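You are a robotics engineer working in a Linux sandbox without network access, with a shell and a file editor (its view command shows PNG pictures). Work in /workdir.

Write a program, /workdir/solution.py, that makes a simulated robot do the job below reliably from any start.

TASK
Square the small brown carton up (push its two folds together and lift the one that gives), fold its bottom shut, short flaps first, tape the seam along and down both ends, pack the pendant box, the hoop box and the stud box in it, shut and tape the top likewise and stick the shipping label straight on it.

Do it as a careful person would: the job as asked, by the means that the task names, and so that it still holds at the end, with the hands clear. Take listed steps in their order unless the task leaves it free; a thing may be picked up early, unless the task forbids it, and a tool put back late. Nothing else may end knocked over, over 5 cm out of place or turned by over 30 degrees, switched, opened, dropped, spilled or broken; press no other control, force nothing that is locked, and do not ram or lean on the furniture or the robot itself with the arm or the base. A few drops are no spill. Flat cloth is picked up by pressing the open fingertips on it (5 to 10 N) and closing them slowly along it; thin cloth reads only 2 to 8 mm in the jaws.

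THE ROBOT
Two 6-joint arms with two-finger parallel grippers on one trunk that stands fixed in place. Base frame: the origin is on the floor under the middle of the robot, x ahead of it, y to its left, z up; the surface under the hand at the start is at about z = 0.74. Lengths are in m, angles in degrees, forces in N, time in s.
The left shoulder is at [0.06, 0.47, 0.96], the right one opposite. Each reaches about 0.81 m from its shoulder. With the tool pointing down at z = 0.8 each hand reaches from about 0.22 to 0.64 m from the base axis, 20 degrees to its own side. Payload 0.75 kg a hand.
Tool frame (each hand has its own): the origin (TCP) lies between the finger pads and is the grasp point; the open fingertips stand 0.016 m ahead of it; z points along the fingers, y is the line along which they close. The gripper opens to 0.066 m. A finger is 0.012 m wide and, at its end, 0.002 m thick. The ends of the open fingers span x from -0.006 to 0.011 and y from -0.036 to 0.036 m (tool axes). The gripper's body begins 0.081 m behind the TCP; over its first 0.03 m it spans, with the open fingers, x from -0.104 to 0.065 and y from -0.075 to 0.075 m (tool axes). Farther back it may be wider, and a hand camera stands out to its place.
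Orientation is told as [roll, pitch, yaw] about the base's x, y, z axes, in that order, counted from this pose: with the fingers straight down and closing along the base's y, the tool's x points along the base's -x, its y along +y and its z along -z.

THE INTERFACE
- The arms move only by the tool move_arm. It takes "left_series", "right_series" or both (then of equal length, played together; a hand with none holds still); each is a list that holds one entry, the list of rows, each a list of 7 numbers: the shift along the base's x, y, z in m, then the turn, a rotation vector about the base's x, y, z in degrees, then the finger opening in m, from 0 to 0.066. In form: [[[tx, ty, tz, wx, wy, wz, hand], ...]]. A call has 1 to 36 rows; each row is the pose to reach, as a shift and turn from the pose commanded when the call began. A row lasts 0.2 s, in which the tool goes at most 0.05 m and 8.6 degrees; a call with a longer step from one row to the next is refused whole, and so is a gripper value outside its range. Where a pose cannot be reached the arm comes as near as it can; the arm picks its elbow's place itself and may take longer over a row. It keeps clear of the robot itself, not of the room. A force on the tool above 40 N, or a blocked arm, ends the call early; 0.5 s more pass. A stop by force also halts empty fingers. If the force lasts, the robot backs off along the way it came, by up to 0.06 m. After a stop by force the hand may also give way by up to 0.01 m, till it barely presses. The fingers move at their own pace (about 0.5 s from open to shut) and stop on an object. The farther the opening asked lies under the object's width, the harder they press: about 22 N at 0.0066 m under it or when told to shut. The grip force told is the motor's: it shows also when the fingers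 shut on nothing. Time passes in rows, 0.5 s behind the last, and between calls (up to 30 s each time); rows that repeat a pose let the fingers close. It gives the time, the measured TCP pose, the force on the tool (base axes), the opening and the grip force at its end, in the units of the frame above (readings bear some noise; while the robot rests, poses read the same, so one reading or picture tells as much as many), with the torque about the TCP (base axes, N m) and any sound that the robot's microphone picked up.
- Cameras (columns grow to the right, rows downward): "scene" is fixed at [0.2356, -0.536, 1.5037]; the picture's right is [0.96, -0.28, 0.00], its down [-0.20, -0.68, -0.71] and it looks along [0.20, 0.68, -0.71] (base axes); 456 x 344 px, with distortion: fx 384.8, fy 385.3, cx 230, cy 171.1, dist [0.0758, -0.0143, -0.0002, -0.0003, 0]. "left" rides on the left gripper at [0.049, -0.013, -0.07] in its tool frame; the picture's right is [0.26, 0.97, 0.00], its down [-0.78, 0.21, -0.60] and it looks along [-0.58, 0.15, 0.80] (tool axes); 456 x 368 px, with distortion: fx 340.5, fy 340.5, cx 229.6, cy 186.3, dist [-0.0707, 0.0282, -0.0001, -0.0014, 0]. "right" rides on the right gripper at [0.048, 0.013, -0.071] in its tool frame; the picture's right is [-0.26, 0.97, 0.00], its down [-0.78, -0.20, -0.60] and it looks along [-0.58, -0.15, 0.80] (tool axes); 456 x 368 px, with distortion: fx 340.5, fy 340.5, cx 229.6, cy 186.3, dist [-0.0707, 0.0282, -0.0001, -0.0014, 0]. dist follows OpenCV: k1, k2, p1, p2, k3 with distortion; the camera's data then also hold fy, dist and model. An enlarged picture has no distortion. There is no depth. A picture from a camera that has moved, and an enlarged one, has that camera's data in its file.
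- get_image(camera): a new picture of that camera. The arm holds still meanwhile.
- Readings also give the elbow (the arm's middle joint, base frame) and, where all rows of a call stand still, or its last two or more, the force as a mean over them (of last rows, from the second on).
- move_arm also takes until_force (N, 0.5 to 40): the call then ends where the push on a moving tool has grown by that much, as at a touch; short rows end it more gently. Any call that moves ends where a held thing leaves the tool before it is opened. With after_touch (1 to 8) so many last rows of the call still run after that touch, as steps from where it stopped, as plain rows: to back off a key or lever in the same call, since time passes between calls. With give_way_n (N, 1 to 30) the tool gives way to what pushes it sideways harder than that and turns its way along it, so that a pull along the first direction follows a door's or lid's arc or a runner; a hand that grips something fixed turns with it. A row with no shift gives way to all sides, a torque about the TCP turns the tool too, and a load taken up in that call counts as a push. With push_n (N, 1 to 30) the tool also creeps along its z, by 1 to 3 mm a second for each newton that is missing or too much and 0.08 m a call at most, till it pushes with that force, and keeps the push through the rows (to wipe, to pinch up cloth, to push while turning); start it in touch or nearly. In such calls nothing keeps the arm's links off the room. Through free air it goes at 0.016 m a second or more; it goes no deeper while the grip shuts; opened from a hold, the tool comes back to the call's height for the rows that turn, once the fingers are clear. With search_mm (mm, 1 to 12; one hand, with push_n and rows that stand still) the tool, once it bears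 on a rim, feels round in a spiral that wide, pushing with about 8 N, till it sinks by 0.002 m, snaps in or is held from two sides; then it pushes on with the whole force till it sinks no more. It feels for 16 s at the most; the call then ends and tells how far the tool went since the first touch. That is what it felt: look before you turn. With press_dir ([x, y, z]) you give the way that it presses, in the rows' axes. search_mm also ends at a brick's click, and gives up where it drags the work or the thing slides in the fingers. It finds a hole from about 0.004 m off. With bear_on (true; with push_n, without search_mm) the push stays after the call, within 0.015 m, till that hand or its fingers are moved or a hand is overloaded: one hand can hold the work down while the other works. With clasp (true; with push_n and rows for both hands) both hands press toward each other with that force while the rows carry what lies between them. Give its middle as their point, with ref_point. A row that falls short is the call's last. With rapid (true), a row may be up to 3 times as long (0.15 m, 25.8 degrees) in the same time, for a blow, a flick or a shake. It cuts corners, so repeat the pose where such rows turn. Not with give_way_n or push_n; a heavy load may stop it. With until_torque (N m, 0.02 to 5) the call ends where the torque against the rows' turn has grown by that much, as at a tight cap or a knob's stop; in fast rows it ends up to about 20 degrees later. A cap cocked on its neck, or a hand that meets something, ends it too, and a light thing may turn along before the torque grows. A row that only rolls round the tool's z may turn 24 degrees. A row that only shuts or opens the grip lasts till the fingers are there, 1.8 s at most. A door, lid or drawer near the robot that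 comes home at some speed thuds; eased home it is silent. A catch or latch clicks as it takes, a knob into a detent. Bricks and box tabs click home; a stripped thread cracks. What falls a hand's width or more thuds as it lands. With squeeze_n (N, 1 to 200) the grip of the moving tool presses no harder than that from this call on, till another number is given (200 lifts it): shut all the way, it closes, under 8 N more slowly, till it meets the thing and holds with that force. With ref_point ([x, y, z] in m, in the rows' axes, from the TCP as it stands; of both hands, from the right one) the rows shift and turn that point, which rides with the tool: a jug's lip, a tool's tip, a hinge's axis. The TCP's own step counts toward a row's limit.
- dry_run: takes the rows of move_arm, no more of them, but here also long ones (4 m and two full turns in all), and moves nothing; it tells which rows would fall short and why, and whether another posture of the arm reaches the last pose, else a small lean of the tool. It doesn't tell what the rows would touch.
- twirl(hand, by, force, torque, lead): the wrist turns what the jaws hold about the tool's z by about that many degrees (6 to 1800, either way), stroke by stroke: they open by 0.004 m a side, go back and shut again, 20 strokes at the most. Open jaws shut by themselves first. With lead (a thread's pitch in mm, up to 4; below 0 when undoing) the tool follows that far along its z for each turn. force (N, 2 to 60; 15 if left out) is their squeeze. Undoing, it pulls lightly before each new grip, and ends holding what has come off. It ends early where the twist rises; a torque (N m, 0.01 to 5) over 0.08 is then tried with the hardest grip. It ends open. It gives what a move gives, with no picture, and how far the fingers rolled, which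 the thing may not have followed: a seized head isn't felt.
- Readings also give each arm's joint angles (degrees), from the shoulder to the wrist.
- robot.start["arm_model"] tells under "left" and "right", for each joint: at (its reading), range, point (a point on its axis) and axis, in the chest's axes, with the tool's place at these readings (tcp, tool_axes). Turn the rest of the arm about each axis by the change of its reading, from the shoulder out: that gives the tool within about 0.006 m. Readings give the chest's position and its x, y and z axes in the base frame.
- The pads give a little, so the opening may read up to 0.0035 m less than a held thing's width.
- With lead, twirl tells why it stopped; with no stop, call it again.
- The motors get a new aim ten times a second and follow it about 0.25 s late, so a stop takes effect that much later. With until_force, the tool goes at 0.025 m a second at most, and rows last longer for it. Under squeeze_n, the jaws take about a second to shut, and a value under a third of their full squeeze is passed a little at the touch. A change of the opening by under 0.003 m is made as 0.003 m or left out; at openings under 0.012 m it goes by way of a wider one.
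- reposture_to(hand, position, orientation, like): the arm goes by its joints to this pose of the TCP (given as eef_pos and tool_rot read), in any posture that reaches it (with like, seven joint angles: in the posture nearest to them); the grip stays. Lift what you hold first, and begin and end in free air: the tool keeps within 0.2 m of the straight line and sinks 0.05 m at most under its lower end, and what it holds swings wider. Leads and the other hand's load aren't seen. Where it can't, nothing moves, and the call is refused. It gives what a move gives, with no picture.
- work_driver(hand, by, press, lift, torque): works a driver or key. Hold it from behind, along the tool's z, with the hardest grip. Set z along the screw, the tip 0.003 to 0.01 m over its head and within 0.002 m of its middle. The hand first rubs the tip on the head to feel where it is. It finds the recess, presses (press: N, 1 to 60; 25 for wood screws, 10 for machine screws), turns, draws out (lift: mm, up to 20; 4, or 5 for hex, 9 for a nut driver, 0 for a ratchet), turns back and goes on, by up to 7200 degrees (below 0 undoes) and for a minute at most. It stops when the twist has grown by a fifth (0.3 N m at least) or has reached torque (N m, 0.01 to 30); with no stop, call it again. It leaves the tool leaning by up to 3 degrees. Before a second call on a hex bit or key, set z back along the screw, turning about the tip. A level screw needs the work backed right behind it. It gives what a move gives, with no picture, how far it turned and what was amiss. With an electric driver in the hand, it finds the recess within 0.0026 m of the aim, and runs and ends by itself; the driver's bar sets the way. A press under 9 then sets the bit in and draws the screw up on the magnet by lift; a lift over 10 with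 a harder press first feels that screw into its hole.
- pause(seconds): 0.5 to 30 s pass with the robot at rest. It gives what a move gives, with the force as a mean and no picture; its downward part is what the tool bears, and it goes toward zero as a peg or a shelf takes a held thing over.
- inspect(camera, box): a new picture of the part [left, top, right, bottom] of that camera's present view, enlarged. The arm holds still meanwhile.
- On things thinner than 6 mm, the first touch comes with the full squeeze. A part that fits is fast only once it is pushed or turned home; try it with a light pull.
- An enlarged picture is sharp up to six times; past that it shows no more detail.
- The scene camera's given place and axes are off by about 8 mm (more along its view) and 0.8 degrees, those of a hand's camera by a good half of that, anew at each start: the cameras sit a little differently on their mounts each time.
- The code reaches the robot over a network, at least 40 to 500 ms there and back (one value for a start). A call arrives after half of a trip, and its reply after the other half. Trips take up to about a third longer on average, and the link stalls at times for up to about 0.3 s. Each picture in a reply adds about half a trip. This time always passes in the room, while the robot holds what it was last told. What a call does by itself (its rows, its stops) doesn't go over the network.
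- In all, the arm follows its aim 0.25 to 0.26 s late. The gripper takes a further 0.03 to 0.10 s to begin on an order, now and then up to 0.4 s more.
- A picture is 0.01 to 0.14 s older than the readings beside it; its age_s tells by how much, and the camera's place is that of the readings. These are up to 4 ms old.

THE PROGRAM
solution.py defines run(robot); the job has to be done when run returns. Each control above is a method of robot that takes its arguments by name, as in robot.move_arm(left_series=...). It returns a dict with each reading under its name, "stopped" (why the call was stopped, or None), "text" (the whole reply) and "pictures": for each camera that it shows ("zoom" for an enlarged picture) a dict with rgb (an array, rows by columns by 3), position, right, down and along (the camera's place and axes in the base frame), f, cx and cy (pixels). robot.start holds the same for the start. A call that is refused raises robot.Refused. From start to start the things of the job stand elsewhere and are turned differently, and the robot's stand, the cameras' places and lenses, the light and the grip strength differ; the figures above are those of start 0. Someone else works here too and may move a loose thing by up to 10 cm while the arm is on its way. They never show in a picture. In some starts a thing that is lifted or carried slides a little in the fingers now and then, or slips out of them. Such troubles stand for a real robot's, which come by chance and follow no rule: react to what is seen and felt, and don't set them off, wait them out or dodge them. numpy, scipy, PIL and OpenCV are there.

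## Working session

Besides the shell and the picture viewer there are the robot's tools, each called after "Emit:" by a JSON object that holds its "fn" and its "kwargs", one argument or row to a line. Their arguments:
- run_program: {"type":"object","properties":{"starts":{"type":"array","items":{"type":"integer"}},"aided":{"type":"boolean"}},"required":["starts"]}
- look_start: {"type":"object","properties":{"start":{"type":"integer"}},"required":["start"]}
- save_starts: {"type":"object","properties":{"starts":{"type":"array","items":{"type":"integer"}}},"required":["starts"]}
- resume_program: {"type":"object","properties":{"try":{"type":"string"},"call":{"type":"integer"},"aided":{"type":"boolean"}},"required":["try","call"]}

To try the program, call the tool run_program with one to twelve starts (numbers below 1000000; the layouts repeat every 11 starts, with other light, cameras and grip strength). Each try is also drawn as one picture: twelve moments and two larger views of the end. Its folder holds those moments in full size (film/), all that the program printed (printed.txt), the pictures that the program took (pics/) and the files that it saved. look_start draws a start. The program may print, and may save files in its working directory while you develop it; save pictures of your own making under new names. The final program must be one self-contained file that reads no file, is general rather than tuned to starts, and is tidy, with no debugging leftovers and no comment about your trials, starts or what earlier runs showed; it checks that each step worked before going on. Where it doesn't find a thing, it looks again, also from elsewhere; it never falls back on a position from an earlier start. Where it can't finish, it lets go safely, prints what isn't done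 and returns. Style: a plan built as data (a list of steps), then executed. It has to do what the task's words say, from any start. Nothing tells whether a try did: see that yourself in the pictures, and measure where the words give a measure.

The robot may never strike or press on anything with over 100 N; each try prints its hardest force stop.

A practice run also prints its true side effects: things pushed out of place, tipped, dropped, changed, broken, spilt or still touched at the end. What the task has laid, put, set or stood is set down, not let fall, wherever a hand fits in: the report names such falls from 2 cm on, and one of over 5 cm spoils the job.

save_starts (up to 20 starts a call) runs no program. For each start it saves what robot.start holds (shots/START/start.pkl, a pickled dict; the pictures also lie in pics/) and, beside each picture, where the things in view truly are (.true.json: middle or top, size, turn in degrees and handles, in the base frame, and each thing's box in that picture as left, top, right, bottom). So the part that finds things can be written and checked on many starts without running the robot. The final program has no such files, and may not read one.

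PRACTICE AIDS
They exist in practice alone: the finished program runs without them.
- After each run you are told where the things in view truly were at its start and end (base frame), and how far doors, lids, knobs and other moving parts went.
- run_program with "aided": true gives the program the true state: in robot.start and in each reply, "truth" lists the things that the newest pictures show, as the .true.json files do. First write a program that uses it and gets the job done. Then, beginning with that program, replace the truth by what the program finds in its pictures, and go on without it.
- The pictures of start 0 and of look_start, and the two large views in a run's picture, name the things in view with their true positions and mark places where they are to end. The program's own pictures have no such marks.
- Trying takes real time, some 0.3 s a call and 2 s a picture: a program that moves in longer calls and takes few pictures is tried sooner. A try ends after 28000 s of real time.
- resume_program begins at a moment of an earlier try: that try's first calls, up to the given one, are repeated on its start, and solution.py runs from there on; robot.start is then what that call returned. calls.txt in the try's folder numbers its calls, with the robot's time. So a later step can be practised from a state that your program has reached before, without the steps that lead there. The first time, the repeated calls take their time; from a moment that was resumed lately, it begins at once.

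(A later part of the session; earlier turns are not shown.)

View /workdir/pics/m.png

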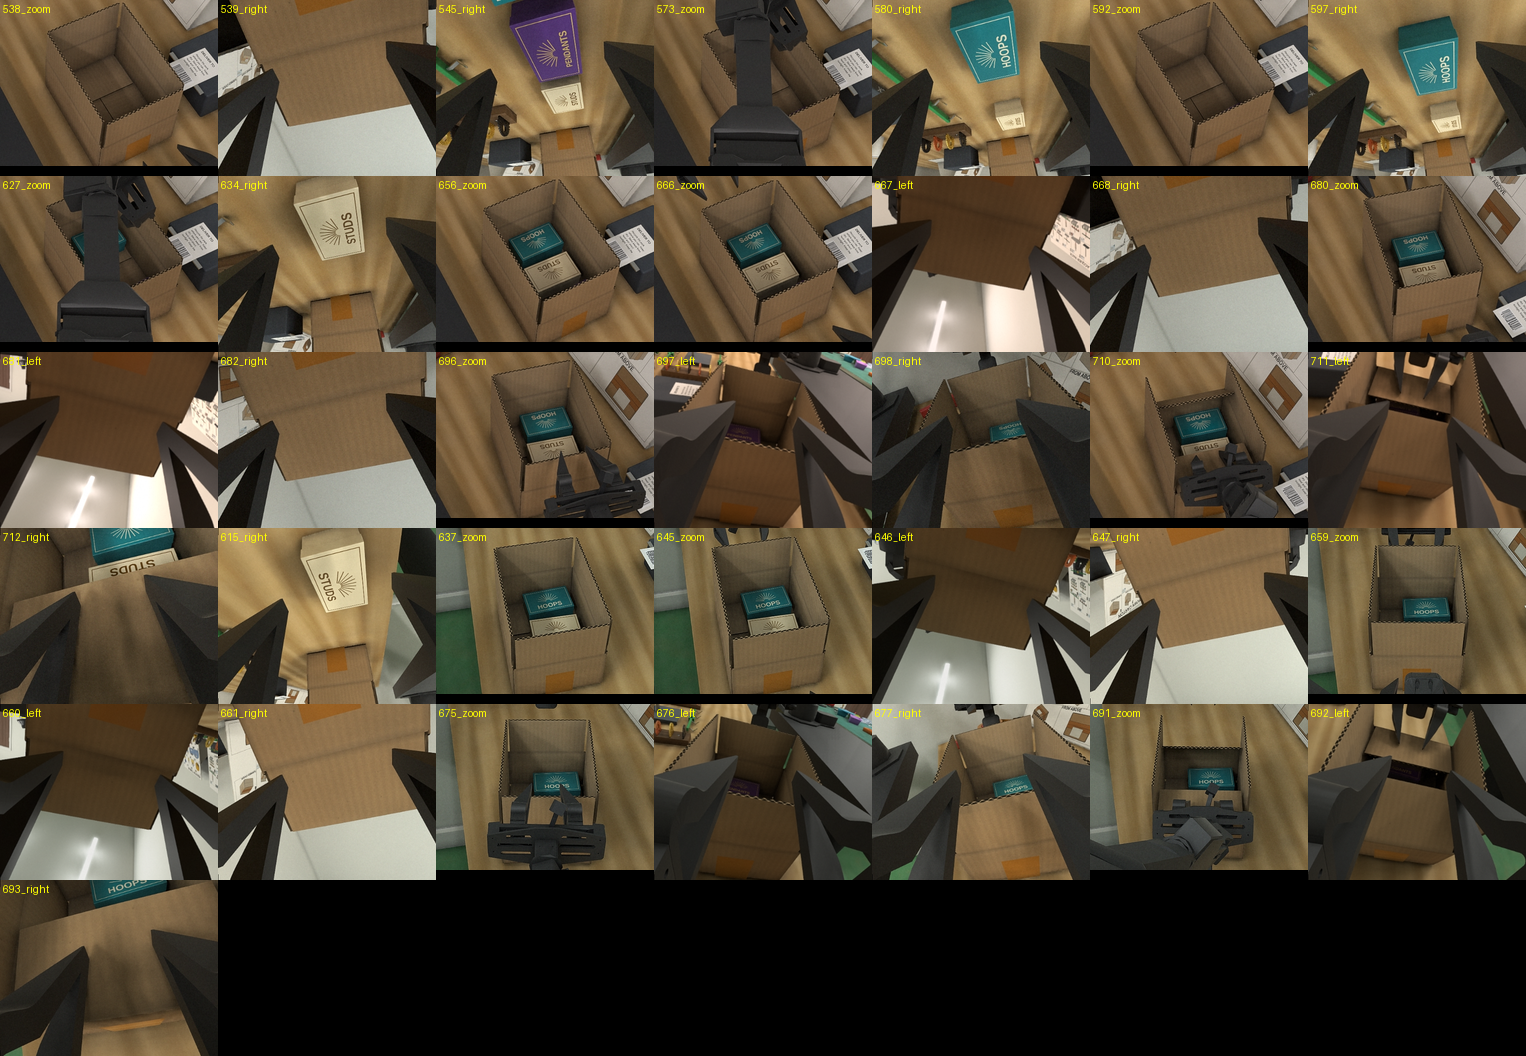

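Emit:
{"fn": "run_program", "kwargs": {
  "starts": [1095,1096,1097,1101,1102,1103]
}}

```text
start 1095: the program ran to its end; ended at 1212 s after 824 calls; force stops 0; side effects: none; picture: runs/177_start1095/film.png
truly, at the start (base frame, m): pendant box middle [0.326, -0.148, 0.757], turned -89.0 degrees; small brown carton inside top [0.464, 0.245, 0.818], turned -84.0 degrees; hoop box middle [0.521, -0.03, 0.757], turned 5.0 degrees; stud box middle [0.41, -0.189, 0.757], turned -104.0 degrees; shipping label middle [0.622, -0.084, 0.815], turned -106.0 degrees; small brown carton back bottom flap middle [0.434, 0.091, 0.751], turned to 0.0 degrees (shut 90.0, open 0.0); small brown carton front bottom flap middle [0.42, 0.24, 0.742], turned to 0.0 degrees (shut 90.0, open 0.0); small brown carton right bottom flap middle [0.441, 0.067, 0.744], turned to -0.0 degrees (shut 90.0, open 0.0); small brown carton left bottom flap middle [0.421, 0.266, 0.748], turned to 0.0 degrees (shut 90.0, open 0.0); small brown carton back wall middle [0.518, 0.099, 0.751], turned to 178.0 degrees (shut 90.0, open 0.0); small brown carton left wall middle [0.501, 0.274, 0.748], turned to 2.0 degrees (shut 90.0, open 0.0); small brown carton back top flap middle [0.601, 0.107, 0.751], turned to 0.0 degrees (shut 90.0, open 0.0); black fan pendant middle [0.555, -0.315, 0.77], turned -90.0 degrees; small brown carton left top flap middle [0.58, 0.281, 0.748], turned to 0.0 degrees (shut 90.0, open 0.0); small brown carton front top flap middle [0.587, 0.257, 0.742], turned to 0.0 degrees (shut 90.0, open 0.0); gold fan pendant middle [0.591, -0.315, 0.77], turned -90.0 degrees
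truly, at the end (base frame, m): small brown carton middle [0.47, 0.117, 0.787], turned -99.0 degrees; shipping label middle [0.355, 0.138, 0.835], turned -10.0 degrees; red tape gun middle [0.462, 0.508, 0.769], turned 15.0 degrees; small brown carton left wall middle [0.41, 0.23, 0.787], turned to 89.6 degrees (shut 90.0, open 0.0); small brown carton left top flap middle [0.404, 0.192, 0.829], turned to 89.9 degrees (shut 90.0, open 0.0); small brown carton back top flap middle [0.356, 0.135, 0.833], turned to 90.3 degrees (shut 90.0, open 0.0); small brown carton back wall middle [0.318, 0.141, 0.787], turned to 90.4 degrees (shut 90.0, open 0.0); small brown carton front top flap middle [0.432, 0.124, 0.833], turned to 90.2 degrees (shut 90.0, open 0.0)
truly, parts that move: small brown carton back bottom flap turns from 90 (shut) to 0 (open) degrees: 0 at the start, 0 to 90.3 on the way, 90 at the end; small brown carton front bottom flap turns from 90 (shut) to 0 (open) degrees: 0 at the start, -1.2 to 90.2 on the way, 90 at the end; small brown carton right bottom flap turns from 90 (shut) to 0 (open) degrees: -0 at the start, -0 to 94.1 on the way, 89.7 at the end; small brown carton left bottom flap turns from 90 (shut) to 0 (open) degrees: 0 at the start, 0 to 94.3 on the way, 89.7 at the end; small brown carton back wall turns from 90 (shut) to 0 (open) degrees: 178 at the start, 45 to 178 on the way, 90.4 at the end; small brown carton left wall turns from 90 (shut) to 0 (open) degrees: 2 at the start, 2 to 135 on the way, 89.6 at the end; small brown carton back top flap turns from 90 (shut) to 0 (open) degrees: 0 at the start, -0.4 to 90.3 on the way, 90.3 at the end; small brown carton left top flap turns from 90 (shut) to 0 (open) degrees: 0 at the start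, 0 to 93.7 on the way, 89.9 at the end
take_gun: stopped in row 7 (left hand): the held thing left the tool; the commanded pose is now the measured one

start 1096: the program ran to its end; ended at 1228 s after 842 calls; force stops 0; side effects: none; picture: runs/177_start1096/film.png
truly, at the start (base frame, m): pendant box middle [0.26, -0.044, 0.757], turned 0.0 degrees; small brown carton inside top [0.33, 0.275, 0.818], turned -90.0 degrees; hoop box middle [0.549, 0.082, 0.757], turned -180.0 degrees; stud box middle [0.413, -0.146, 0.757], turned 34.0 degrees; shipping label middle [0.563, -0.05, 0.815], turned -90.0 degrees; small brown carton left wall middle [0.37, 0.3, 0.748], turned to 2.0 degrees (shut 90.0, open 0.0); small brown carton left top flap middle [0.45, 0.3, 0.748], turned to 0.0 degrees (shut 90.0, open 0.0); small brown carton front top flap middle [0.454, 0.275, 0.742], turned to 0.0 degrees (shut 90.0, open 0.0); small brown carton back wall middle [0.37, 0.125, 0.751], turned to 178.0 degrees (shut 90.0, open 0.0); small brown carton back top flap middle [0.454, 0.125, 0.751], turned to 0.0 degrees (shut 90.0, open 0.0); small brown carton left bottom flap middle [0.29, 0.3, 0.748], turned to 0.0 degrees (shut 90.0, open 0.0); small brown carton front bottom flap middle [0.286, 0.275, 0.742], turned to 0.0 degrees (shut 90.0, open 0.0); small brown carton right wall middle [0.37, 0.1, 0.744], turned to 2.0 degrees (shut 90.0, open 0.0); small brown carton back bottom flap middle [0.286, 0.125, 0.751], turned to 0.0 degrees (shut 90.0, open 0.0); small brown carton right top flap middle [0.45, 0.1, 0.744], turned to -0.0 degrees (shut 90.0, open 0.0); small brown carton right bottom flap middle [0.29, 0.1, 0.744], turned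 to -0.0 degrees (shut 90.0, open 0.0)
truly, at the end (base frame, m): small brown carton middle [0.458, 0.107, 0.787], turned -101.0 degrees; shipping label middle [0.345, 0.13, 0.835], turned -11.0 degrees; red tape gun middle [0.41, 0.508, 0.769], turned 16.0 degrees; small brown carton left wall middle [0.401, 0.221, 0.787], turned to 89.5 degrees (shut 90.0, open 0.0); small brown carton left top flap middle [0.395, 0.183, 0.829], turned to 89.9 degrees (shut 90.0, open 0.0); small brown carton back top flap middle [0.344, 0.127, 0.833], turned to 90.3 degrees (shut 90.0, open 0.0); small brown carton back wall middle [0.307, 0.134, 0.787], turned to 90.5 degrees (shut 90.0, open 0.0); hook bar middle [0.497, -0.52, 0.748], turned -90.0 degrees; small brown carton front top flap middle [0.421, 0.114, 0.833], turned to 90.2 degrees (shut 90.0, open 0.0)
truly, parts that move: small brown carton left wall turns from 90 (shut) to 0 (open) degrees: 2 at the start, 2 to 135 on the way, 89.5 at the end; small brown carton left top flap turns from 90 (shut) to 0 (open) degrees: 0 at the start, 0 to 96.7 on the way, 89.9 at the end; small brown carton front top flap turns from 90 (shut) to 0 (open) degrees: 0 at the start, -1 to 90.3 on the way, 90.2 at the end; small brown carton back wall turns from 90 (shut) to 0 (open) degrees: 178 at the start, 45 to 178 on the way, 90.5 at the end; small brown carton back top flap turns from 90 (shut) to 0 (open) degrees: 0 at the start, -0.5 to 90.3 on the way, 90.3 at the end; small brown carton left bottom flap turns from 90 (shut) to 0 (open) degrees: 0 at the start, 0 to 97.2 on the way, 89.7 at the end; small brown carton front bottom flap turns from 90 (shut) to 0 (open) degrees: 0 at the start, 0 to 90.3 on the way, 90 at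 the end; small brown carton right wall turns from 90 (shut) to 0 (open) degrees: 2 at the start, 2 to 135 on the way, 89.5 at the end

start 1097: the program ran to its end; ended at 1361 s after 904 calls; force stops 0; side effects: none; picture: runs/177_start1097/film.png
truly, at the start (base frame, m): small brown carton middle [0.394, 0.352, 0.742], turned -97.0 degrees; pendant box middle [0.268, 0.061, 0.757], turned 78.0 degrees; small brown carton inside top [0.355, 0.357, 0.818], turned -97.0 degrees; hoop box middle [0.376, -0.038, 0.757], turned 11.0 degrees; stud box middle [0.581, 0.184, 0.757], turned -147.0 degrees; shipping label middle [0.581, 0.043, 0.815], turned -86.0 degrees; small brown carton left bottom flap middle [0.318, 0.386, 0.748], turned to 0.0 degrees (shut 90.0, open 0.0); small brown carton front bottom flap middle [0.311, 0.362, 0.742], turned to 0.0 degrees (shut 90.0, open 0.0); small brown carton left wall middle [0.397, 0.377, 0.748], turned to 2.0 degrees (shut 90.0, open 0.0); small brown carton right bottom flap middle [0.295, 0.187, 0.744], turned to -0.0 degrees (shut 90.0, open 0.0); small brown carton right wall middle [0.374, 0.178, 0.744], turned to 2.0 degrees (shut 90.0, open 0.0); small brown carton back bottom flap middle [0.294, 0.213, 0.751], turned to 0.0 degrees (shut 90.0, open 0.0); small brown carton back wall middle [0.377, 0.203, 0.751], turned to 178.0 degrees (shut 90.0, open 0.0); small brown carton left top flap middle [0.477, 0.368, 0.748], turned to 0.0 degrees (shut 90.0, open 0.0); small brown carton right top flap middle [0.453, 0.169, 0.744], turned to -0.0 degrees (shut 90.0, open 0.0); small brown carton front top flap middle [0.478, 0.342, 0.742], turned to 0.0 degrees (shut 90.0, open 0.0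)
truly, at the end (base frame, m): small brown carton middle [0.419, 0.21, 0.787], turned -89.0 degrees; shipping label middle [0.301, 0.207, 0.835], turned 0.0 degrees; small brown carton left top flap middle [0.341, 0.272, 0.829], turned to 89.8 degrees (shut 90.0, open 0.0); small brown carton left wall middle [0.34, 0.31, 0.787], turned to 89.7 degrees (shut 90.0, open 0.0); small brown carton back top flap middle [0.303, 0.207, 0.833], turned to 90.1 degrees (shut 90.0, open 0.0); small brown carton back wall middle [0.265, 0.207, 0.787], turned to 90.3 degrees (shut 90.0, open 0.0); small brown carton front top flap middle [0.381, 0.209, 0.833], turned to 90.1 degrees (shut 90.0, open 0.0); red tape gun middle [0.411, 0.649, 0.769], turned 10.0 degrees; small brown carton right top flap middle [0.343, 0.144, 0.829], turned to 89.8 degrees (shut 90.0, open 0.0); small brown carton right bottom flap middle [0.343, 0.144, 0.745], turned to 89.7 degrees (shut 90.0, open 0.0); small brown carton right wall middle [0.343, 0.106, 0.787], turned to 89.7 degrees (shut 90.0, open 0.0)
truly, parts that move: small brown carton left bottom flap turns from 90 (shut) to 0 (open) degrees: 0 at the start, 0 to 94.6 on the way, 89.7 at the end; small brown carton front bottom flap turns from 90 (shut) to 0 (open) degrees: 0 at the start, -1.5 to 90.3 on the way, 90 at the end; small brown carton left wall turns from 90 (shut) to 0 (open) degrees: 2 at the start, 2 to 135 on the way, 89.7 at the end; small brown carton right bottom flap turns from 90 (shut) to 0 (open) degrees: -0 at the start, -0 to 94.4 on the way, 89.7 at the end; small brown carton right wall turns from 90 (shut) to 0 (open) degrees: 2 at the start, 2 to 135 on the way, 89.7 at the end; small brown carton back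 bottom flap turns from 90 (shut) to 0 (open) degrees: 0 at the start, -1.8 to 90.3 on the way, 90 at the end; small brown carton back wall turns from 90 (shut) to 0 (open) degrees: 178 at the start, 45 to 178 on the way, 90.3 at the end; small brown carton left top flap turns from 90 (shut) to 0 (open) degrees: 0 at the start, 0 to 95.6 on the way, 89.8 at the end

start 1101: the program ran to its end; ended at 1611 s after 903 calls; force stops 0; side effects: none; picture: runs/177_start1101/film.png
truly, at the start (base frame, m): small brown carton middle [0.415, 0.256, 0.742], turned -82.0 degrees; pendant box middle [0.272, -0.022, 0.757], turned 99.0 degrees; small brown carton inside top [0.376, 0.25, 0.818], turned -82.0 degrees; hoop box middle [0.381, -0.129, 0.757], turned -95.0 degrees; stud box middle [0.269, -0.157, 0.757], turned 151.0 degrees; shipping label middle [0.536, -0.104, 0.815], turned -77.0 degrees; small brown carton left bottom flap middle [0.332, 0.269, 0.748], turned to 0.0 degrees (shut 90.0, open 0.0); small brown carton front bottom flap middle [0.332, 0.243, 0.742], turned to 0.0 degrees (shut 90.0, open 0.0); small brown carton left wall middle [0.412, 0.28, 0.748], turned to 2.0 degrees (shut 90.0, open 0.0); small brown carton back bottom flap middle [0.354, 0.095, 0.751], turned to 0.0 degrees (shut 90.0, open 0.0); small brown carton back wall middle [0.437, 0.107, 0.751], turned to 178.0 degrees (shut 90.0, open 0.0); small brown carton left top flap middle [0.491, 0.292, 0.748], turned to 0.0 degrees (shut 90.0, open 0.0); small brown carton right bottom flap middle [0.362, 0.071, 0.744], turned to -0.0 degrees (shut 90.0, open 0.0); small brown carton front top flap middle [0.498, 0.268, 0.742], turned to 0.0 degrees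 (shut 90.0, open 0.0); small brown carton right wall middle [0.441, 0.082, 0.744], turned to 2.0 degrees (shut 90.0, open 0.0); small brown carton back top flap middle [0.52, 0.12, 0.751], turned to 0.0 degrees (shut 90.0, open 0.0)
truly, at the end (base frame, m): shipping label middle [0.346, 0.128, 0.835], turned -9.0 degrees; red tape gun middle [0.418, 0.49, 0.769], turned 11.0 degrees; small brown carton back top flap middle [0.347, 0.126, 0.833], turned to 90.3 degrees (shut 90.0, open 0.0); small brown carton back wall middle [0.309, 0.133, 0.787], turned to 90.2 degrees (shut 90.0, open 0.0); hook bar middle [0.497, -0.52, 0.748], turned -90.0 degrees; small brown carton front top flap middle [0.423, 0.114, 0.833], turned to 90.2 degrees (shut 90.0, open 0.0); small brown carton back bottom flap middle [0.347, 0.126, 0.742], turned to 90.0 degrees (shut 90.0, open 0.0)
truly, parts that move: small brown carton left bottom flap turns from 90 (shut) to 0 (open) degrees: 0 at the start, 0 to 96.6 on the way, 89.7 at the end; small brown carton front bottom flap turns from 90 (shut) to 0 (open) degrees: 0 at the start, 0 to 90.3 on the way, 90 at the end; small brown carton left wall turns from 90 (shut) to 0 (open) degrees: 2 at the start, 2 to 135 on the way, 89.8 at the end; small brown carton back bottom flap turns from 90 (shut) to 0 (open) degrees: 0 at the start, 0 to 90.3 on the way, 90 at the end; small brown carton back wall turns from 90 (shut) to 0 (open) degrees: 178 at the start, 45 to 178 on the way, 90.2 at the end; small brown carton left top flap turns from 90 (shut) to 0 (open) degrees: 0 at the start, 0 to 97.5 on the way, 90 at the end; small brown carton right bottom flap turns from 90 (shut) to 0 (open) degrees: -0 at the start, -0 to 96.1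 on the way, 89.7 at the end; small brown carton front top flap turns from 90 (shut) to 0 (open) degrees: 0 at the start, 0 to 90.3 on the way, 90.2 at the end

start 1102: the program ran to its end; ended at 1057 s after 581 calls; force stops 5, the hardest at 60 N; side effects: none; picture: runs/177_start1102/film.png
truly, at the start (base frame, m): pendant box middle [0.477, -0.169, 0.757], turned 6.0 degrees; small brown carton inside top [0.413, 0.228, 0.819], turned -64.0 degrees; hoop box middle [0.354, 0.016, 0.757], turned -90.0 degrees; stud box middle [0.539, -0.058, 0.757], turned -76.0 degrees; shipping label middle [0.619, -0.081, 0.815], turned -91.0 degrees; small brown carton left wall middle [0.438, 0.268, 0.748], turned to 2.0 degrees (shut 90.0, open 0.0); small brown carton left bottom flap middle [0.366, 0.233, 0.748], turned to 0.0 degrees (shut 90.0, open 0.0); small brown carton front bottom flap middle [0.373, 0.209, 0.742], turned to -0.0 degrees (shut 90.0, open 0.0); small brown carton left top flap middle [0.51, 0.303, 0.748], turned to 0.0 degrees (shut 90.0, open 0.0); small brown carton front top flap middle [0.524, 0.282, 0.742], turned to -0.0 degrees (shut 90.0, open 0.0); small brown carton back wall middle [0.514, 0.11, 0.751], turned to 178.0 degrees (shut 90.0, open 0.0); small brown carton back bottom flap middle [0.438, 0.074, 0.751], turned to 0.0 degrees (shut 90.0, open 0.0); small brown carton back top flap middle [0.589, 0.147, 0.751], turned to 0.0 degrees (shut 90.0, open 0.0); small brown carton right bottom flap middle [0.453, 0.053, 0.744], turned to -0.0 degrees (shut 90.0, open 0.0); red tape gun middle [0.504, 0.504, 0.769], turned 10.0 degrees; label feeder middle [0.657, -0.082, 0.777], turned -91.0 degrees
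truly, at the end (base frame, m): small brown carton middle [0.444, -0.023, 0.787], turned -91.0 degrees; pendant box middle [0.407, -0.526, 0.775], turned -96.0 degrees; shipping label middle [0.619, -0.081, 0.815], turned -91.0 degrees; red tape gun middle [0.502, 0.498, 0.769], turned 19.0 degrees; small brown carton left top flap middle [0.369, 0.08, 0.867], turned to 0.0 degrees (shut 90.0, open 0.0)
truly, parts that move: small brown carton left wall turns from 90 (shut) to 0 (open) degrees: 2 at the start, 2 to 135 on the way, 89.5 at the end; small brown carton left bottom flap turns from 90 (shut) to 0 (open) degrees: 0 at the start, 0 to 96.2 on the way, 89.7 at the end; small brown carton front bottom flap turns from 90 (shut) to 0 (open) degrees: -0 at the start, -0.3 to 90.3 on the way, 90 at the end; small brown carton left top flap turns from 90 (shut) to 0 (open) degrees: 0 at the start, 0 to 0 on the way, 0 at the end; small brown carton front top flap turns from 90 (shut) to 0 (open) degrees: -0 at the start, -1.3 to 3.5 on the way, 0.2 at the end; small brown carton back wall turns from 90 (shut) to 0 (open) degrees: 178 at the start, 45 to 178 on the way, 90.5 at the end; small brown carton back bottom flap turns from 90 (shut) to 0 (open) degrees: 0 at the start, -0.7 to 90.3 on the way, 90 at the end; small brown carton back top flap turns from 90 (shut) to 0 (open) degrees: 0 at the start, -1.4 to 2.8 on the way, 0.7 at the end
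pack: stopped in row 6 (right hand): the held thing left the tool; the commanded pose is now the measured one
pack: stopped in row 4 (right hand): the force on the tool passed its limit at 46 N (the readings are from after the stop); the commanded pose is now the measured one
pack: stopped in row 4 (right hand): the force on the tool passed its limit at 60 N (the readings are from after the stop); the commanded pose is now the measured one
pack: stopped in row 4 (right hand): the force on the tool passed its limit at 58 N (the readings are from after the stop); the commanded pose is now the measured one
pack: stopped in row 4 (right hand): the force on the tool passed its limit at 49 N (the readings are from after the stop); the commanded pose is now the measured one
pack: stopped in row 4 (right hand): the force on the tool passed its limit at 48 N (the readings are from after the stop); the commanded pose is now the measured one
Not done: pack the pendant box; pack the hoop box; pack the stud box; fold the top shut; tape the top; put the tape gun back; take the label; stick the label on

start 1103: the program ran to its end; ended at 1312 s after 883 calls; force stops 0; side effects: none; picture: runs/177_start1103/film.png
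truly, at the start (base frame, m): pendant box middle [0.304, -0.074, 0.757], turned 21.0 degrees; small brown carton inside top [0.486, 0.291, 0.819], turned -127.0 degrees; hoop box middle [0.433, -0.074, 0.757], turned -76.0 degrees; stud box middle [0.525, -0.069, 0.757], turned 97.0 degrees; shipping label middle [0.609, -0.041, 0.815], turned -96.0 degrees; small brown carton left bottom flap middle [0.469, 0.335, 0.748], turned to 0.0 degrees (shut 90.0, open 0.0); small brown carton front bottom flap middle [0.45, 0.317, 0.742], turned to -0.0 degrees (shut 90.0, open 0.0); small brown carton back bottom flap middle [0.36, 0.198, 0.751], turned to 0.0 degrees (shut 90.0, open 0.0); small brown carton left wall middle [0.532, 0.287, 0.748], turned to 2.0 degrees (shut 90.0, open 0.0); small brown carton back wall middle [0.427, 0.147, 0.751], turned to 178.0 degrees (shut 90.0, open 0.0); small brown carton right wall middle [0.412, 0.127, 0.744], turned to 2.0 degrees (shut 90.0, open 0.0); small brown carton left top flap middle [0.596, 0.239, 0.748], turned to 0.0 degrees (shut 90.0, open 0.0); small brown carton right top flap middle [0.476, 0.079, 0.744], turned to -0.0 degrees (shut 90.0, open 0.0); small brown carton front top flap middle [0.584, 0.217, 0.742], turned to -0.0 degrees (shut 90.0, open 0.0); red tape gun middle [0.454, 0.504, 0.769], turned 10.0 degrees; small brown carton back top flap middle [0.494, 0.097, 0.751], turned to 0.0 degrees (shut 90.0, open 0.0)
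truly, at the end (base frame, m): small brown carton middle [0.468, 0.118, 0.787], turned -91.0 degrees; shipping label middle [0.35, 0.119, 0.835], turned -2.0 degrees; red tape gun middle [0.46, 0.507, 0.769], turned 15.0 degrees; small brown carton left wall middle [0.393, 0.221, 0.787], turned to 89.5 degrees (shut 90.0, open 0.0); small brown carton left top flap middle [0.393, 0.183, 0.829], turned to 89.8 degrees (shut 90.0, open 0.0); small brown carton back top flap middle [0.353, 0.119, 0.833], turned to 90.1 degrees (shut 90.0, open 0.0); small brown carton back wall middle [0.315, 0.12, 0.787], turned to 90.5 degrees (shut 90.0, open 0.0); small brown carton front top flap middle [0.43, 0.119, 0.833], turned to 90.1 degrees (shut 90.0, open 0.0)
truly, parts that move: small brown carton left bottom flap turns from 90 (shut) to 0 (open) degrees: 0 at the start, 0 to 94.3 on the way, 89.7 at the end; small brown carton front bottom flap turns from 90 (shut) to 0 (open) degrees: -0 at the start, -1 to 90.3 on the way, 90 at the end; small brown carton back bottom flap turns from 90 (shut) to 0 (open) degrees: 0 at the start, 0 to 90.3 on the way, 90 at the end; small brown carton left wall turns from 90 (shut) to 0 (open) degrees: 2 at the start, 2 to 135 on the way, 89.5 at the end; small brown carton back wall turns from 90 (shut) to 0 (open) degrees: 178 at the start, 45 to 178 on the way, 90.5 at the end; small brown carton right wall turns from 90 (shut) to 0 (open) degrees: 2 at the start, 2 to 135 on the way, 89.5 at the end; small brown carton left top flap turns from 90 (shut) to 0 (open) degrees: 0 at the start, 0 to 93.4 on the way, 89.8 at the end; small brown carton right top flap turns from 90 (shut) to 0 (open) degrees: -0 at the start, -0 to 93.5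 on the way, 89.8 at the end
```

```bash
cd /workdir && cmp solution.py dev/solution_176.py && python3 dev/judge.py '177_*' && ls runs/177_start1102 runs/177_start1102/pics | head -80
```

```text
runs/177_start1102:
calls.txt
film
film.png
pics
printed.txt
solution.py

runs/177_start1102/pics:
000_left.json
000_left.png
000_right.json
000_right.png
000_scene.json
000_scene.png
001_scene.json
001_scene.png
008_zoom.json
008_zoom.png
009_zoom.json
009_zoom.png
010_zoom.json
010_zoom.png
011_zoom.json
011_zoom.png
015_left.json
015_left.png
019_left.json
019_left.png
021_left.json
021_left.png
028_left.json
028_left.png
037_left.json
037_left.png
041_left.json
041_left.png
043_left.json
043_left.png
047_left.json
047_left.png
052_left.json
052_left.png
055_left.json
055_left.png
061_right.json
061_right.png
065_right.json
065_right.png
067_right.json
067_right.png
074_right.json
074_right.png
083_right.json
083_right.png
087_right.json
087_right.png
089_right.json
089_right.png
093_right.json
093_right.png
098_right.json
098_right.png
100_right.json
100_right.png
109_zoom.json
109_zoom.png
110_right.json
110_right.png
124_right.json
124_right.png
129_zoom.json
129_zoom.png
130_right.json
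130_right.png
140_zoom.json
140_zoom.png
141_right.json
141_right.png
143_zoom.json
```

```bash
cd /workdir && cat src/f_boxes.py && cat runs/177_start1102/printed.txt | tail -40
```

```text
# ---------------------------------------------------------------- the boxes

BOX_GRIP = LID - 0.002      # the TCP's height on a box


class Boxes(Bench):
    def holds_box(self, hand):
        return BOX[1] - 0.008 < hand.width < BOX[1] + 0.005

    def grips_box(self, hand, pose):
        """Goes down round a box and shuts the fingers, unless one lands on the lid. Without the box it goes up again."""
        bot = self.bot
        bot.fly(hand, (pose[0] + 0.028 * UP,), step=0.02)
        bot.settle({hand: hand.p})
        bot.go(hand, pose, step=0.008)
        if hand.pos[2] < pose[0][2] + 0.008:
            bot.grip(hand, 0)
            if self.holds_box(hand):
                return True
            bot.grip(hand, OPEN)
        bot.fly(hand, (pose[0] + 0.08 * UP,))
        return False

    def lays_flat(self, box):
        """Looks whether a box has got onto its side, and if so rolls it back onto its bottom."""
        def route(hand, swing, way, lean):
            top, axes, back = tipped.centre, tilt(tipped.values[2] + way, lean), spin(swing) @ out
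            edge, swung = at_height(top, TABLE) + BOX[2] / 2 * back, spin(swing) @ axes
            rolls = [turn(angle * np.cross(UP, back)) for angle in (0, 15, 30, 42)]
            rolling = [(edge + roll @ (top - edge), roll @ swung) for roll in rolls]
            return [(top + 0.06 * UP, axes, OPEN), (top, axes), (top + 0.015 * UP,), (None, swung), *rolling,
                    (rolling[-1][0] + 0.05 * rolls[-1] @ UP,)]

        self.park()
        views = self.glance(box) + [view for aside in (0, 40, -40) for view in self.peers(box, self.hands, aside)]
        tipped = TippedBox(box.name)
        tipped.values = box.values
        box.update(views)
        if not tipped.update(views) or tipped.quality < box.quality:
            return False
        out = tipped.underside(views)
        options = list(itertools.product(self.hands[::-1], (0, 45, -45, 90, -90), (0, 180), (0, 15, -15, 28)))
        hand, (_, grip, *rolling, away) = self.approach(tipped, route, options, [*self.boxes, 'carton'])
        self.bot.go(hand, grip, step=0.008)
        self.bot.grip(hand, 0)
        self.bot.go(hand, *rolling, step=0.006, swing=4)
        box.values = np.r_[hand.pos[:2], heading(hand.rot[:, 1]) - 90]
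        self.bot.grip(hand, 0.055)
        self.bot.go(hand, away, step=0.005)
        self.park(hand)
        self.find(box)
        return True

    def take_box(self, box, route, options, ignore):
        """Grips a box and gives the route. If that fails, the box is laid flat or drawn out into the open."""
        for attempt in range(4):
            try:
                hand, poses = self.approach(box, route, options, ignore)
            except Failed:
                hand = None
            if hand and self.grips_box(hand, poses[1]):
                return poses
            if (attempt or not hand) and not self.lays_flat(box):
                way = np.array([self.lane[0], np.clip(box.values[1], -0.6, -0.1), LID]) - box.centre
                way[1] *= abs(way[0]) < 0.07
                self.drag(box, self.hands[::-1], np.zeros(3), LID, [way.clip(-0.07, 0.07)])
        raise Failed(f'the {box.name} does not get into the hand')

    def relay_spot(self, box):
        """A bare spot at which the left hand can leave a box for the right one."""
        def room(spot):
            blocks = [block for name, block in self.bot.blocks.items() if name not in ('table', box.name)]
            return min(0.065, *[block.distance(at_height(spot, TABLE)) for block in blocks])

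        return max((np.array([self.edge + 0.12, y]) for y in np.arange(0, -0.17, -0.02)), key=room)

    def move_box(self, box, goal):
        """Carries a box low over the table and sets it down lengthwise to the robot's side."""
        def route(hand, way, lean, roll, end):
            axes = tilt(box.values[2] + way, lean, roll)
            grip, low = at_height(box.centre, BOX_GRIP), BOX_GRIP + 0.019
            return [(grip + 0.08 * UP + 0.04 * axes[:, 0], axes, OPEN), (grip, axes), (at_height(grip, low), axes),
                    (at_height(via, low), tilt(end, lean, roll)), (at_height(stop, low),), (at_height(stop, BOX_GRIP),)]

        def options(hand):
            return [(hand, way, lean, roll, end) for lean in (0, 15, 28) for roll in (0, 180) for way in (0, 180)
                    for end in (90, -90)]

        ignore = (*self.boxes, 'label', 'carton')
        for _ in range(6):
            if norm(box.centre - at_height(goal, LID)) < 0.02 and abs(wrap(box.values[2] - 90, 180)) < 15:
                return
            beside = box.centre + np.outer([-0.055, 0.055], box.axes[:, 1])
            if self.bot.blocks['label'].distance(beside).min() < 0.005:
                self.drag(box, self.hands[::-1], np.zeros(3), LID, [-0.06 * self.label.axes[:, 0]])
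                continue
            hand, via, stop = self.right, self.lane, goal
            if self.choose(route, options(hand), ignore) is None:
                self.park(self.right)
                hand, stop = self.left, self.relay_spot(box)
                via = stop * [1, 0]
            poses = self.take_box(box, route, options(hand), ignore)
            try:
                height = hand.pos[2]
                self.bot.fly(hand, *poses[2:5], step=0.025)
                self.bot.go(hand, (at_height(hand.p, height + 0.001),), step=0.005)
                box.values = np.r_[stop, 90]
            except Failed:
                box.values = np.r_[hand.pos[:2], heading(hand.rot[:, 1]) - 90]
            self.bot.grip(hand, OPEN)
            self.bot.fly(hand, (hand.p + 0.08 * UP,))
            self.find(box)
            if hand is self.left:
                self.park(hand)
        raise Failed(f'the {box.name} does not get out of the way')

    def clear_boxes(self):
        """Lines the boxes up at the right, to make room for the carton."""
        for y, name in zip((-0.6, -0.49, -0.38), self.queue):
            self.move_box(self.boxes[name], np.array([self.lane[0], y]))
        self.park()
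pack: stopped in row 6 (right hand): the held thing left the tool; the commanded pose is now the measured one
pack: stopped in row 4 (right hand): the force on the tool passed its limit at 46 N (the readings are from after the stop); the commanded pose is now the measured one
pack: stopped in row 4 (right hand): the force on the tool passed its limit at 60 N (the readings are from after the stop); the commanded pose is now the measured one
pack: stopped in row 4 (right hand): the force on the tool passed its limit at 58 N (the readings are from after the stop); the commanded pose is now the measured one
pack: stopped in row 4 (right hand): the force on the tool passed its limit at 49 N (the readings are from after the stop); the commanded pose is now the measured one
pack: stopped in row 4 (right hand): the force on the tool passed its limit at 48 N (the readings are from after the stop); the commanded pose is now the measured one
Not done: pack the pendant box; pack the hoop box; pack the stud box; fold the top shut; tape the top; put the tape gun back; take the label; stick the label on
```

View /workdir/pics/m.png

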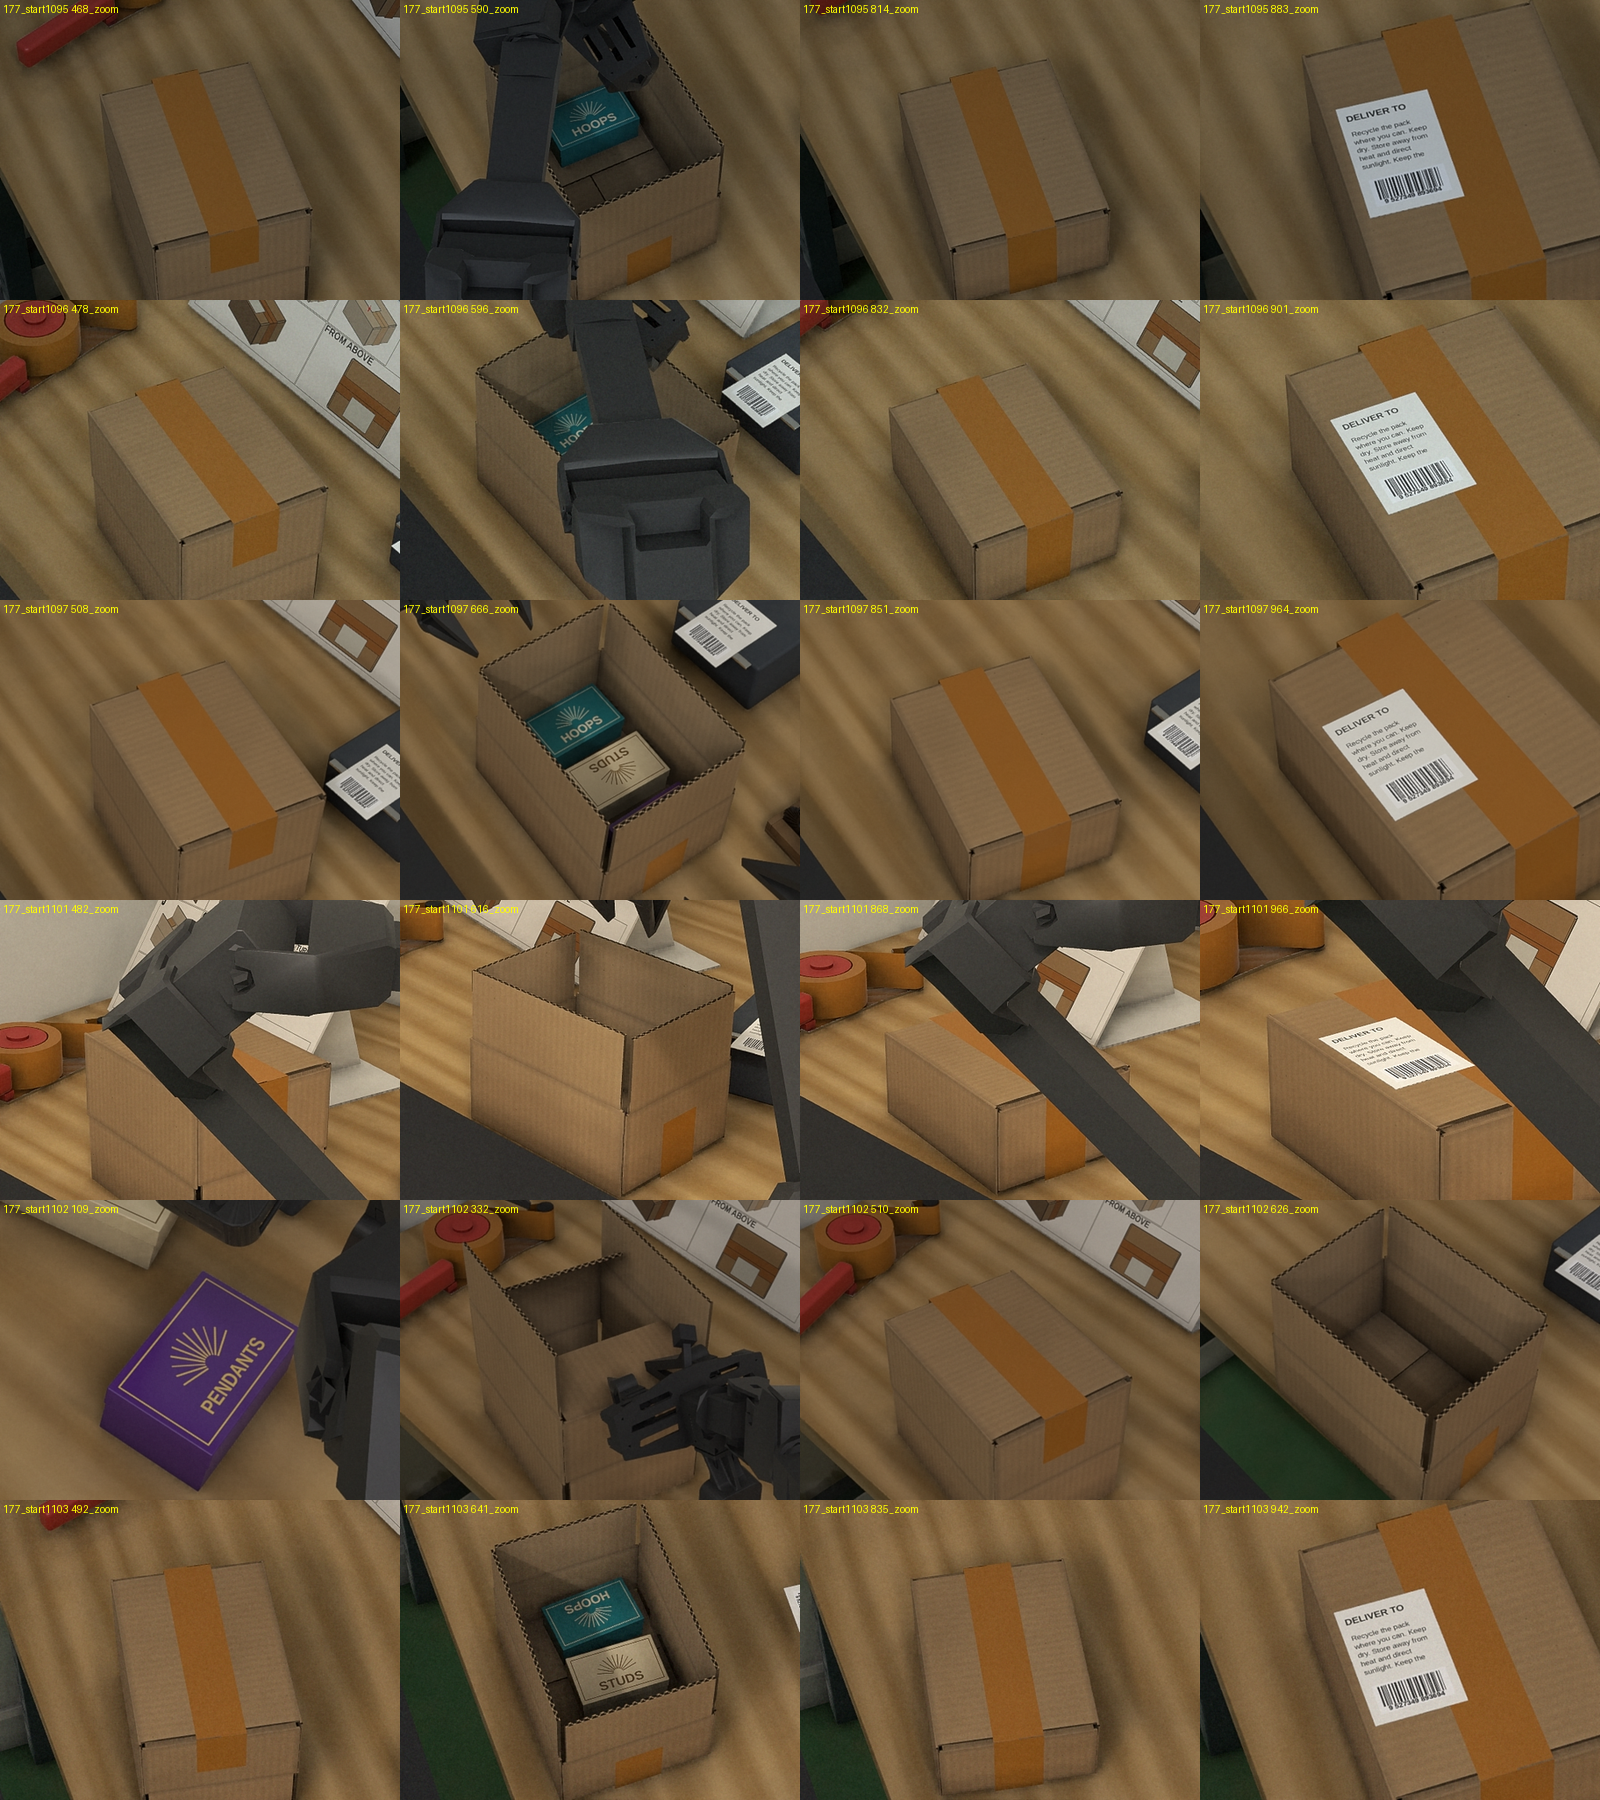

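```bash
cd /workdir && cat src/j_pack.py && grep -n "stopped\|left the tool\|passed its limit" runs/177_start1102/calls.txt | head; wc -l runs/177_start1102/calls.txt; tail -60 runs/177_start1102/calls.txt | cut -c1-200; ls runs/177_start1102/pics | tail -30
```

```text
# ---------------------------------------------------------------- packing

FLOOR = 2 * CARD        # of the carton, over the table
PACK_LEAN = 22          # the hand leans so, since its body would else land on the far flap


class Packing(Boxes, Folding):
    def in_carton(self, u, z, bank=0.0, opening=None):
        """The pose inside the carton, with the hand banked so that its body keeps to the middle."""
        n = self.carton.axes[:, 1]
        return at_height(self.on_carton(u, 0.028, 0), z), turn(-bank * n) @ tilt(heading(n), PACK_LEAN), opening

    def push_box(self, side):
        """Pushes the box beside the fingers against an end wall, by opening them."""
        bot, right, low = self.bot, self.right, LID + FLOOR + 0.003
        bot.fly(right, self.in_carton(0.018 * side, low + 0.034, 3 * side), step=0.008)
        bot.fly(right, self.in_carton(-0.02 * side, low + 0.034, -5 * side, 0.008), step=0.01)
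        bot.settle({right: right.p})
        bot.go(right, self.in_carton(-0.022 * side, low, -5 * side), step=0.006)
        bot.go(right, self.in_carton(0, low, 0, OPEN), step=0.002)
        bot.track(right, [self.in_carton(0.01 * side, low, side)] * 2, 0.005, step=0.003)
        bot.go(right, self.in_carton(0, low, 0, 0.05), step=0.005)

    def pack(self, name, side):
        """Sets a box into the carton: at its right end (1), its left end (-1) or between them (0)."""
        bot, right, box, high = self.bot, self.right, self.boxes[name], self.carton.level + FLAP + 0.062

        def inside(z):
            return self.in_carton(0.026 * side, z, 6 * side)

        def route(hand, way):
            axes, grip = tilt(box.values[2] + way, PACK_LEAN), at_height(box.centre, LID) + 0.008 * toward(box.values[2] + way)
            beside, facing, _ = self.in_carton(0.2, LID + 0.02)
            return [(grip + 0.095 * UP + 0.07 * axes[:, 0], axes, OPEN), (grip, axes), (at_height(grip, LID + 0.06), axes),
                    (at_height(beside, LID + 0.06), facing), (at_height(beside, high),), inside(high), inside(LID + FLOOR)]

        if name not in bot.blocks:
            return
        self.park(self.left)
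        self.find(self.carton)
        poses = self.take_box(box, route, [(right, 0), (right, 180)], [*self.boxes, 'carton'])
        low = right.pos[2] + FLOOR + 0.002
        bot.fly(right, poses[2])
        right.taken = poses[:3], right.q
        bot.fly(right, *poses[3:6])
        for z in (high - 0.045, high - 0.075):
            bot.fly(right, inside(z), step=0.012)
        bot.track(right, [inside(low + up) for up in (0.06, 0.042, 0.015, 0)], 0.006, step=0.008)
        if not self.holds_box(right) or right.pos[2] > low + 0.012:
            raise Failed(f'the {name} does not get down into the carton')
        bot.grip(right, OPEN if side else 0.062)
        right.taken = None
        del bot.blocks[name]
        if side:
            self.push_box(side)
        bot.fly(right, self.in_carton(0, low + 0.04), step=0.008)
        bot.fly(right, self.in_carton(0, high), step=0.02)
581 runs/177_start1102/calls.txt
522 951.8 s reposture_to
523 953.4 s reposture_to
524 953.7 s inspect
525 955.4 s move_arm
526 957.4 s reposture_to
527 959.3 s reposture_to
528 959.7 s get_image
529 962.2 s reposture_to
530 962.7 s get_image
531 965.0 s reposture_to
532 966.9 s move_arm
533 969.0 s move_arm
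534 972.5 s move_arm
535 973.8 s reposture_to
536 975.7 s reposture_to
537 977.5 s reposture_to
538 977.9 s inspect
539 980.5 s reposture_to
540 982.5 s reposture_to
541 982.9 s get_image
542 985.3 s reposture_to
543 987.1 s move_arm
544 989.3 s move_arm
545 992.8 s move_arm
546 994.1 s reposture_to
547 996.0 s reposture_to
548 997.8 s reposture_to
549 998.2 s inspect
550 1000.7 s reposture_to
551 1002.6 s reposture_to
552 1002.9 s get_image
553 1005.2 s reposture_to
554 1007.0 s move_arm
555 1009.2 s move_arm
556 1012.7 s move_arm
557 1014.0 s reposture_to
558 1015.8 s reposture_to
559 1017.6 s reposture_to
560 1018.0 s inspect
561 1020.4 s reposture_to
562 1022.2 s reposture_to
563 1022.6 s get_image
564 1024.7 s reposture_to
565 1026.6 s move_arm
566 1028.7 s move_arm
567 1032.2 s move_arm
568 1033.5 s reposture_to
569 1035.3 s reposture_to
570 1037.1 s reposture_to
571 1037.5 s inspect
572 1039.9 s reposture_to
573 1041.8 s reposture_to
574 1042.3 s get_image
575 1044.6 s reposture_to
576 1046.6 s move_arm
577 1048.7 s move_arm
578 1052.1 s move_arm
579 1053.5 s reposture_to
580 1055.2 s reposture_to
581 1057.1 s reposture_to
556_right.json
556_right.png
560_zoom.json
560_zoom.png
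561_right.json
561_right.png
565_right.json
565_right.png
578_zoom.json
578_zoom.png
582_right.json
582_right.png
584_right.json
584_right.png
592_zoom.json
592_zoom.png
595_right.json
595_right.png
604_zoom.json
604_zoom.png
607_right.json
607_right.png
615_zoom.json
615_zoom.png
618_right.json
618_right.png
626_zoom.json
626_zoom.png
630_right.json
630_right.png
```

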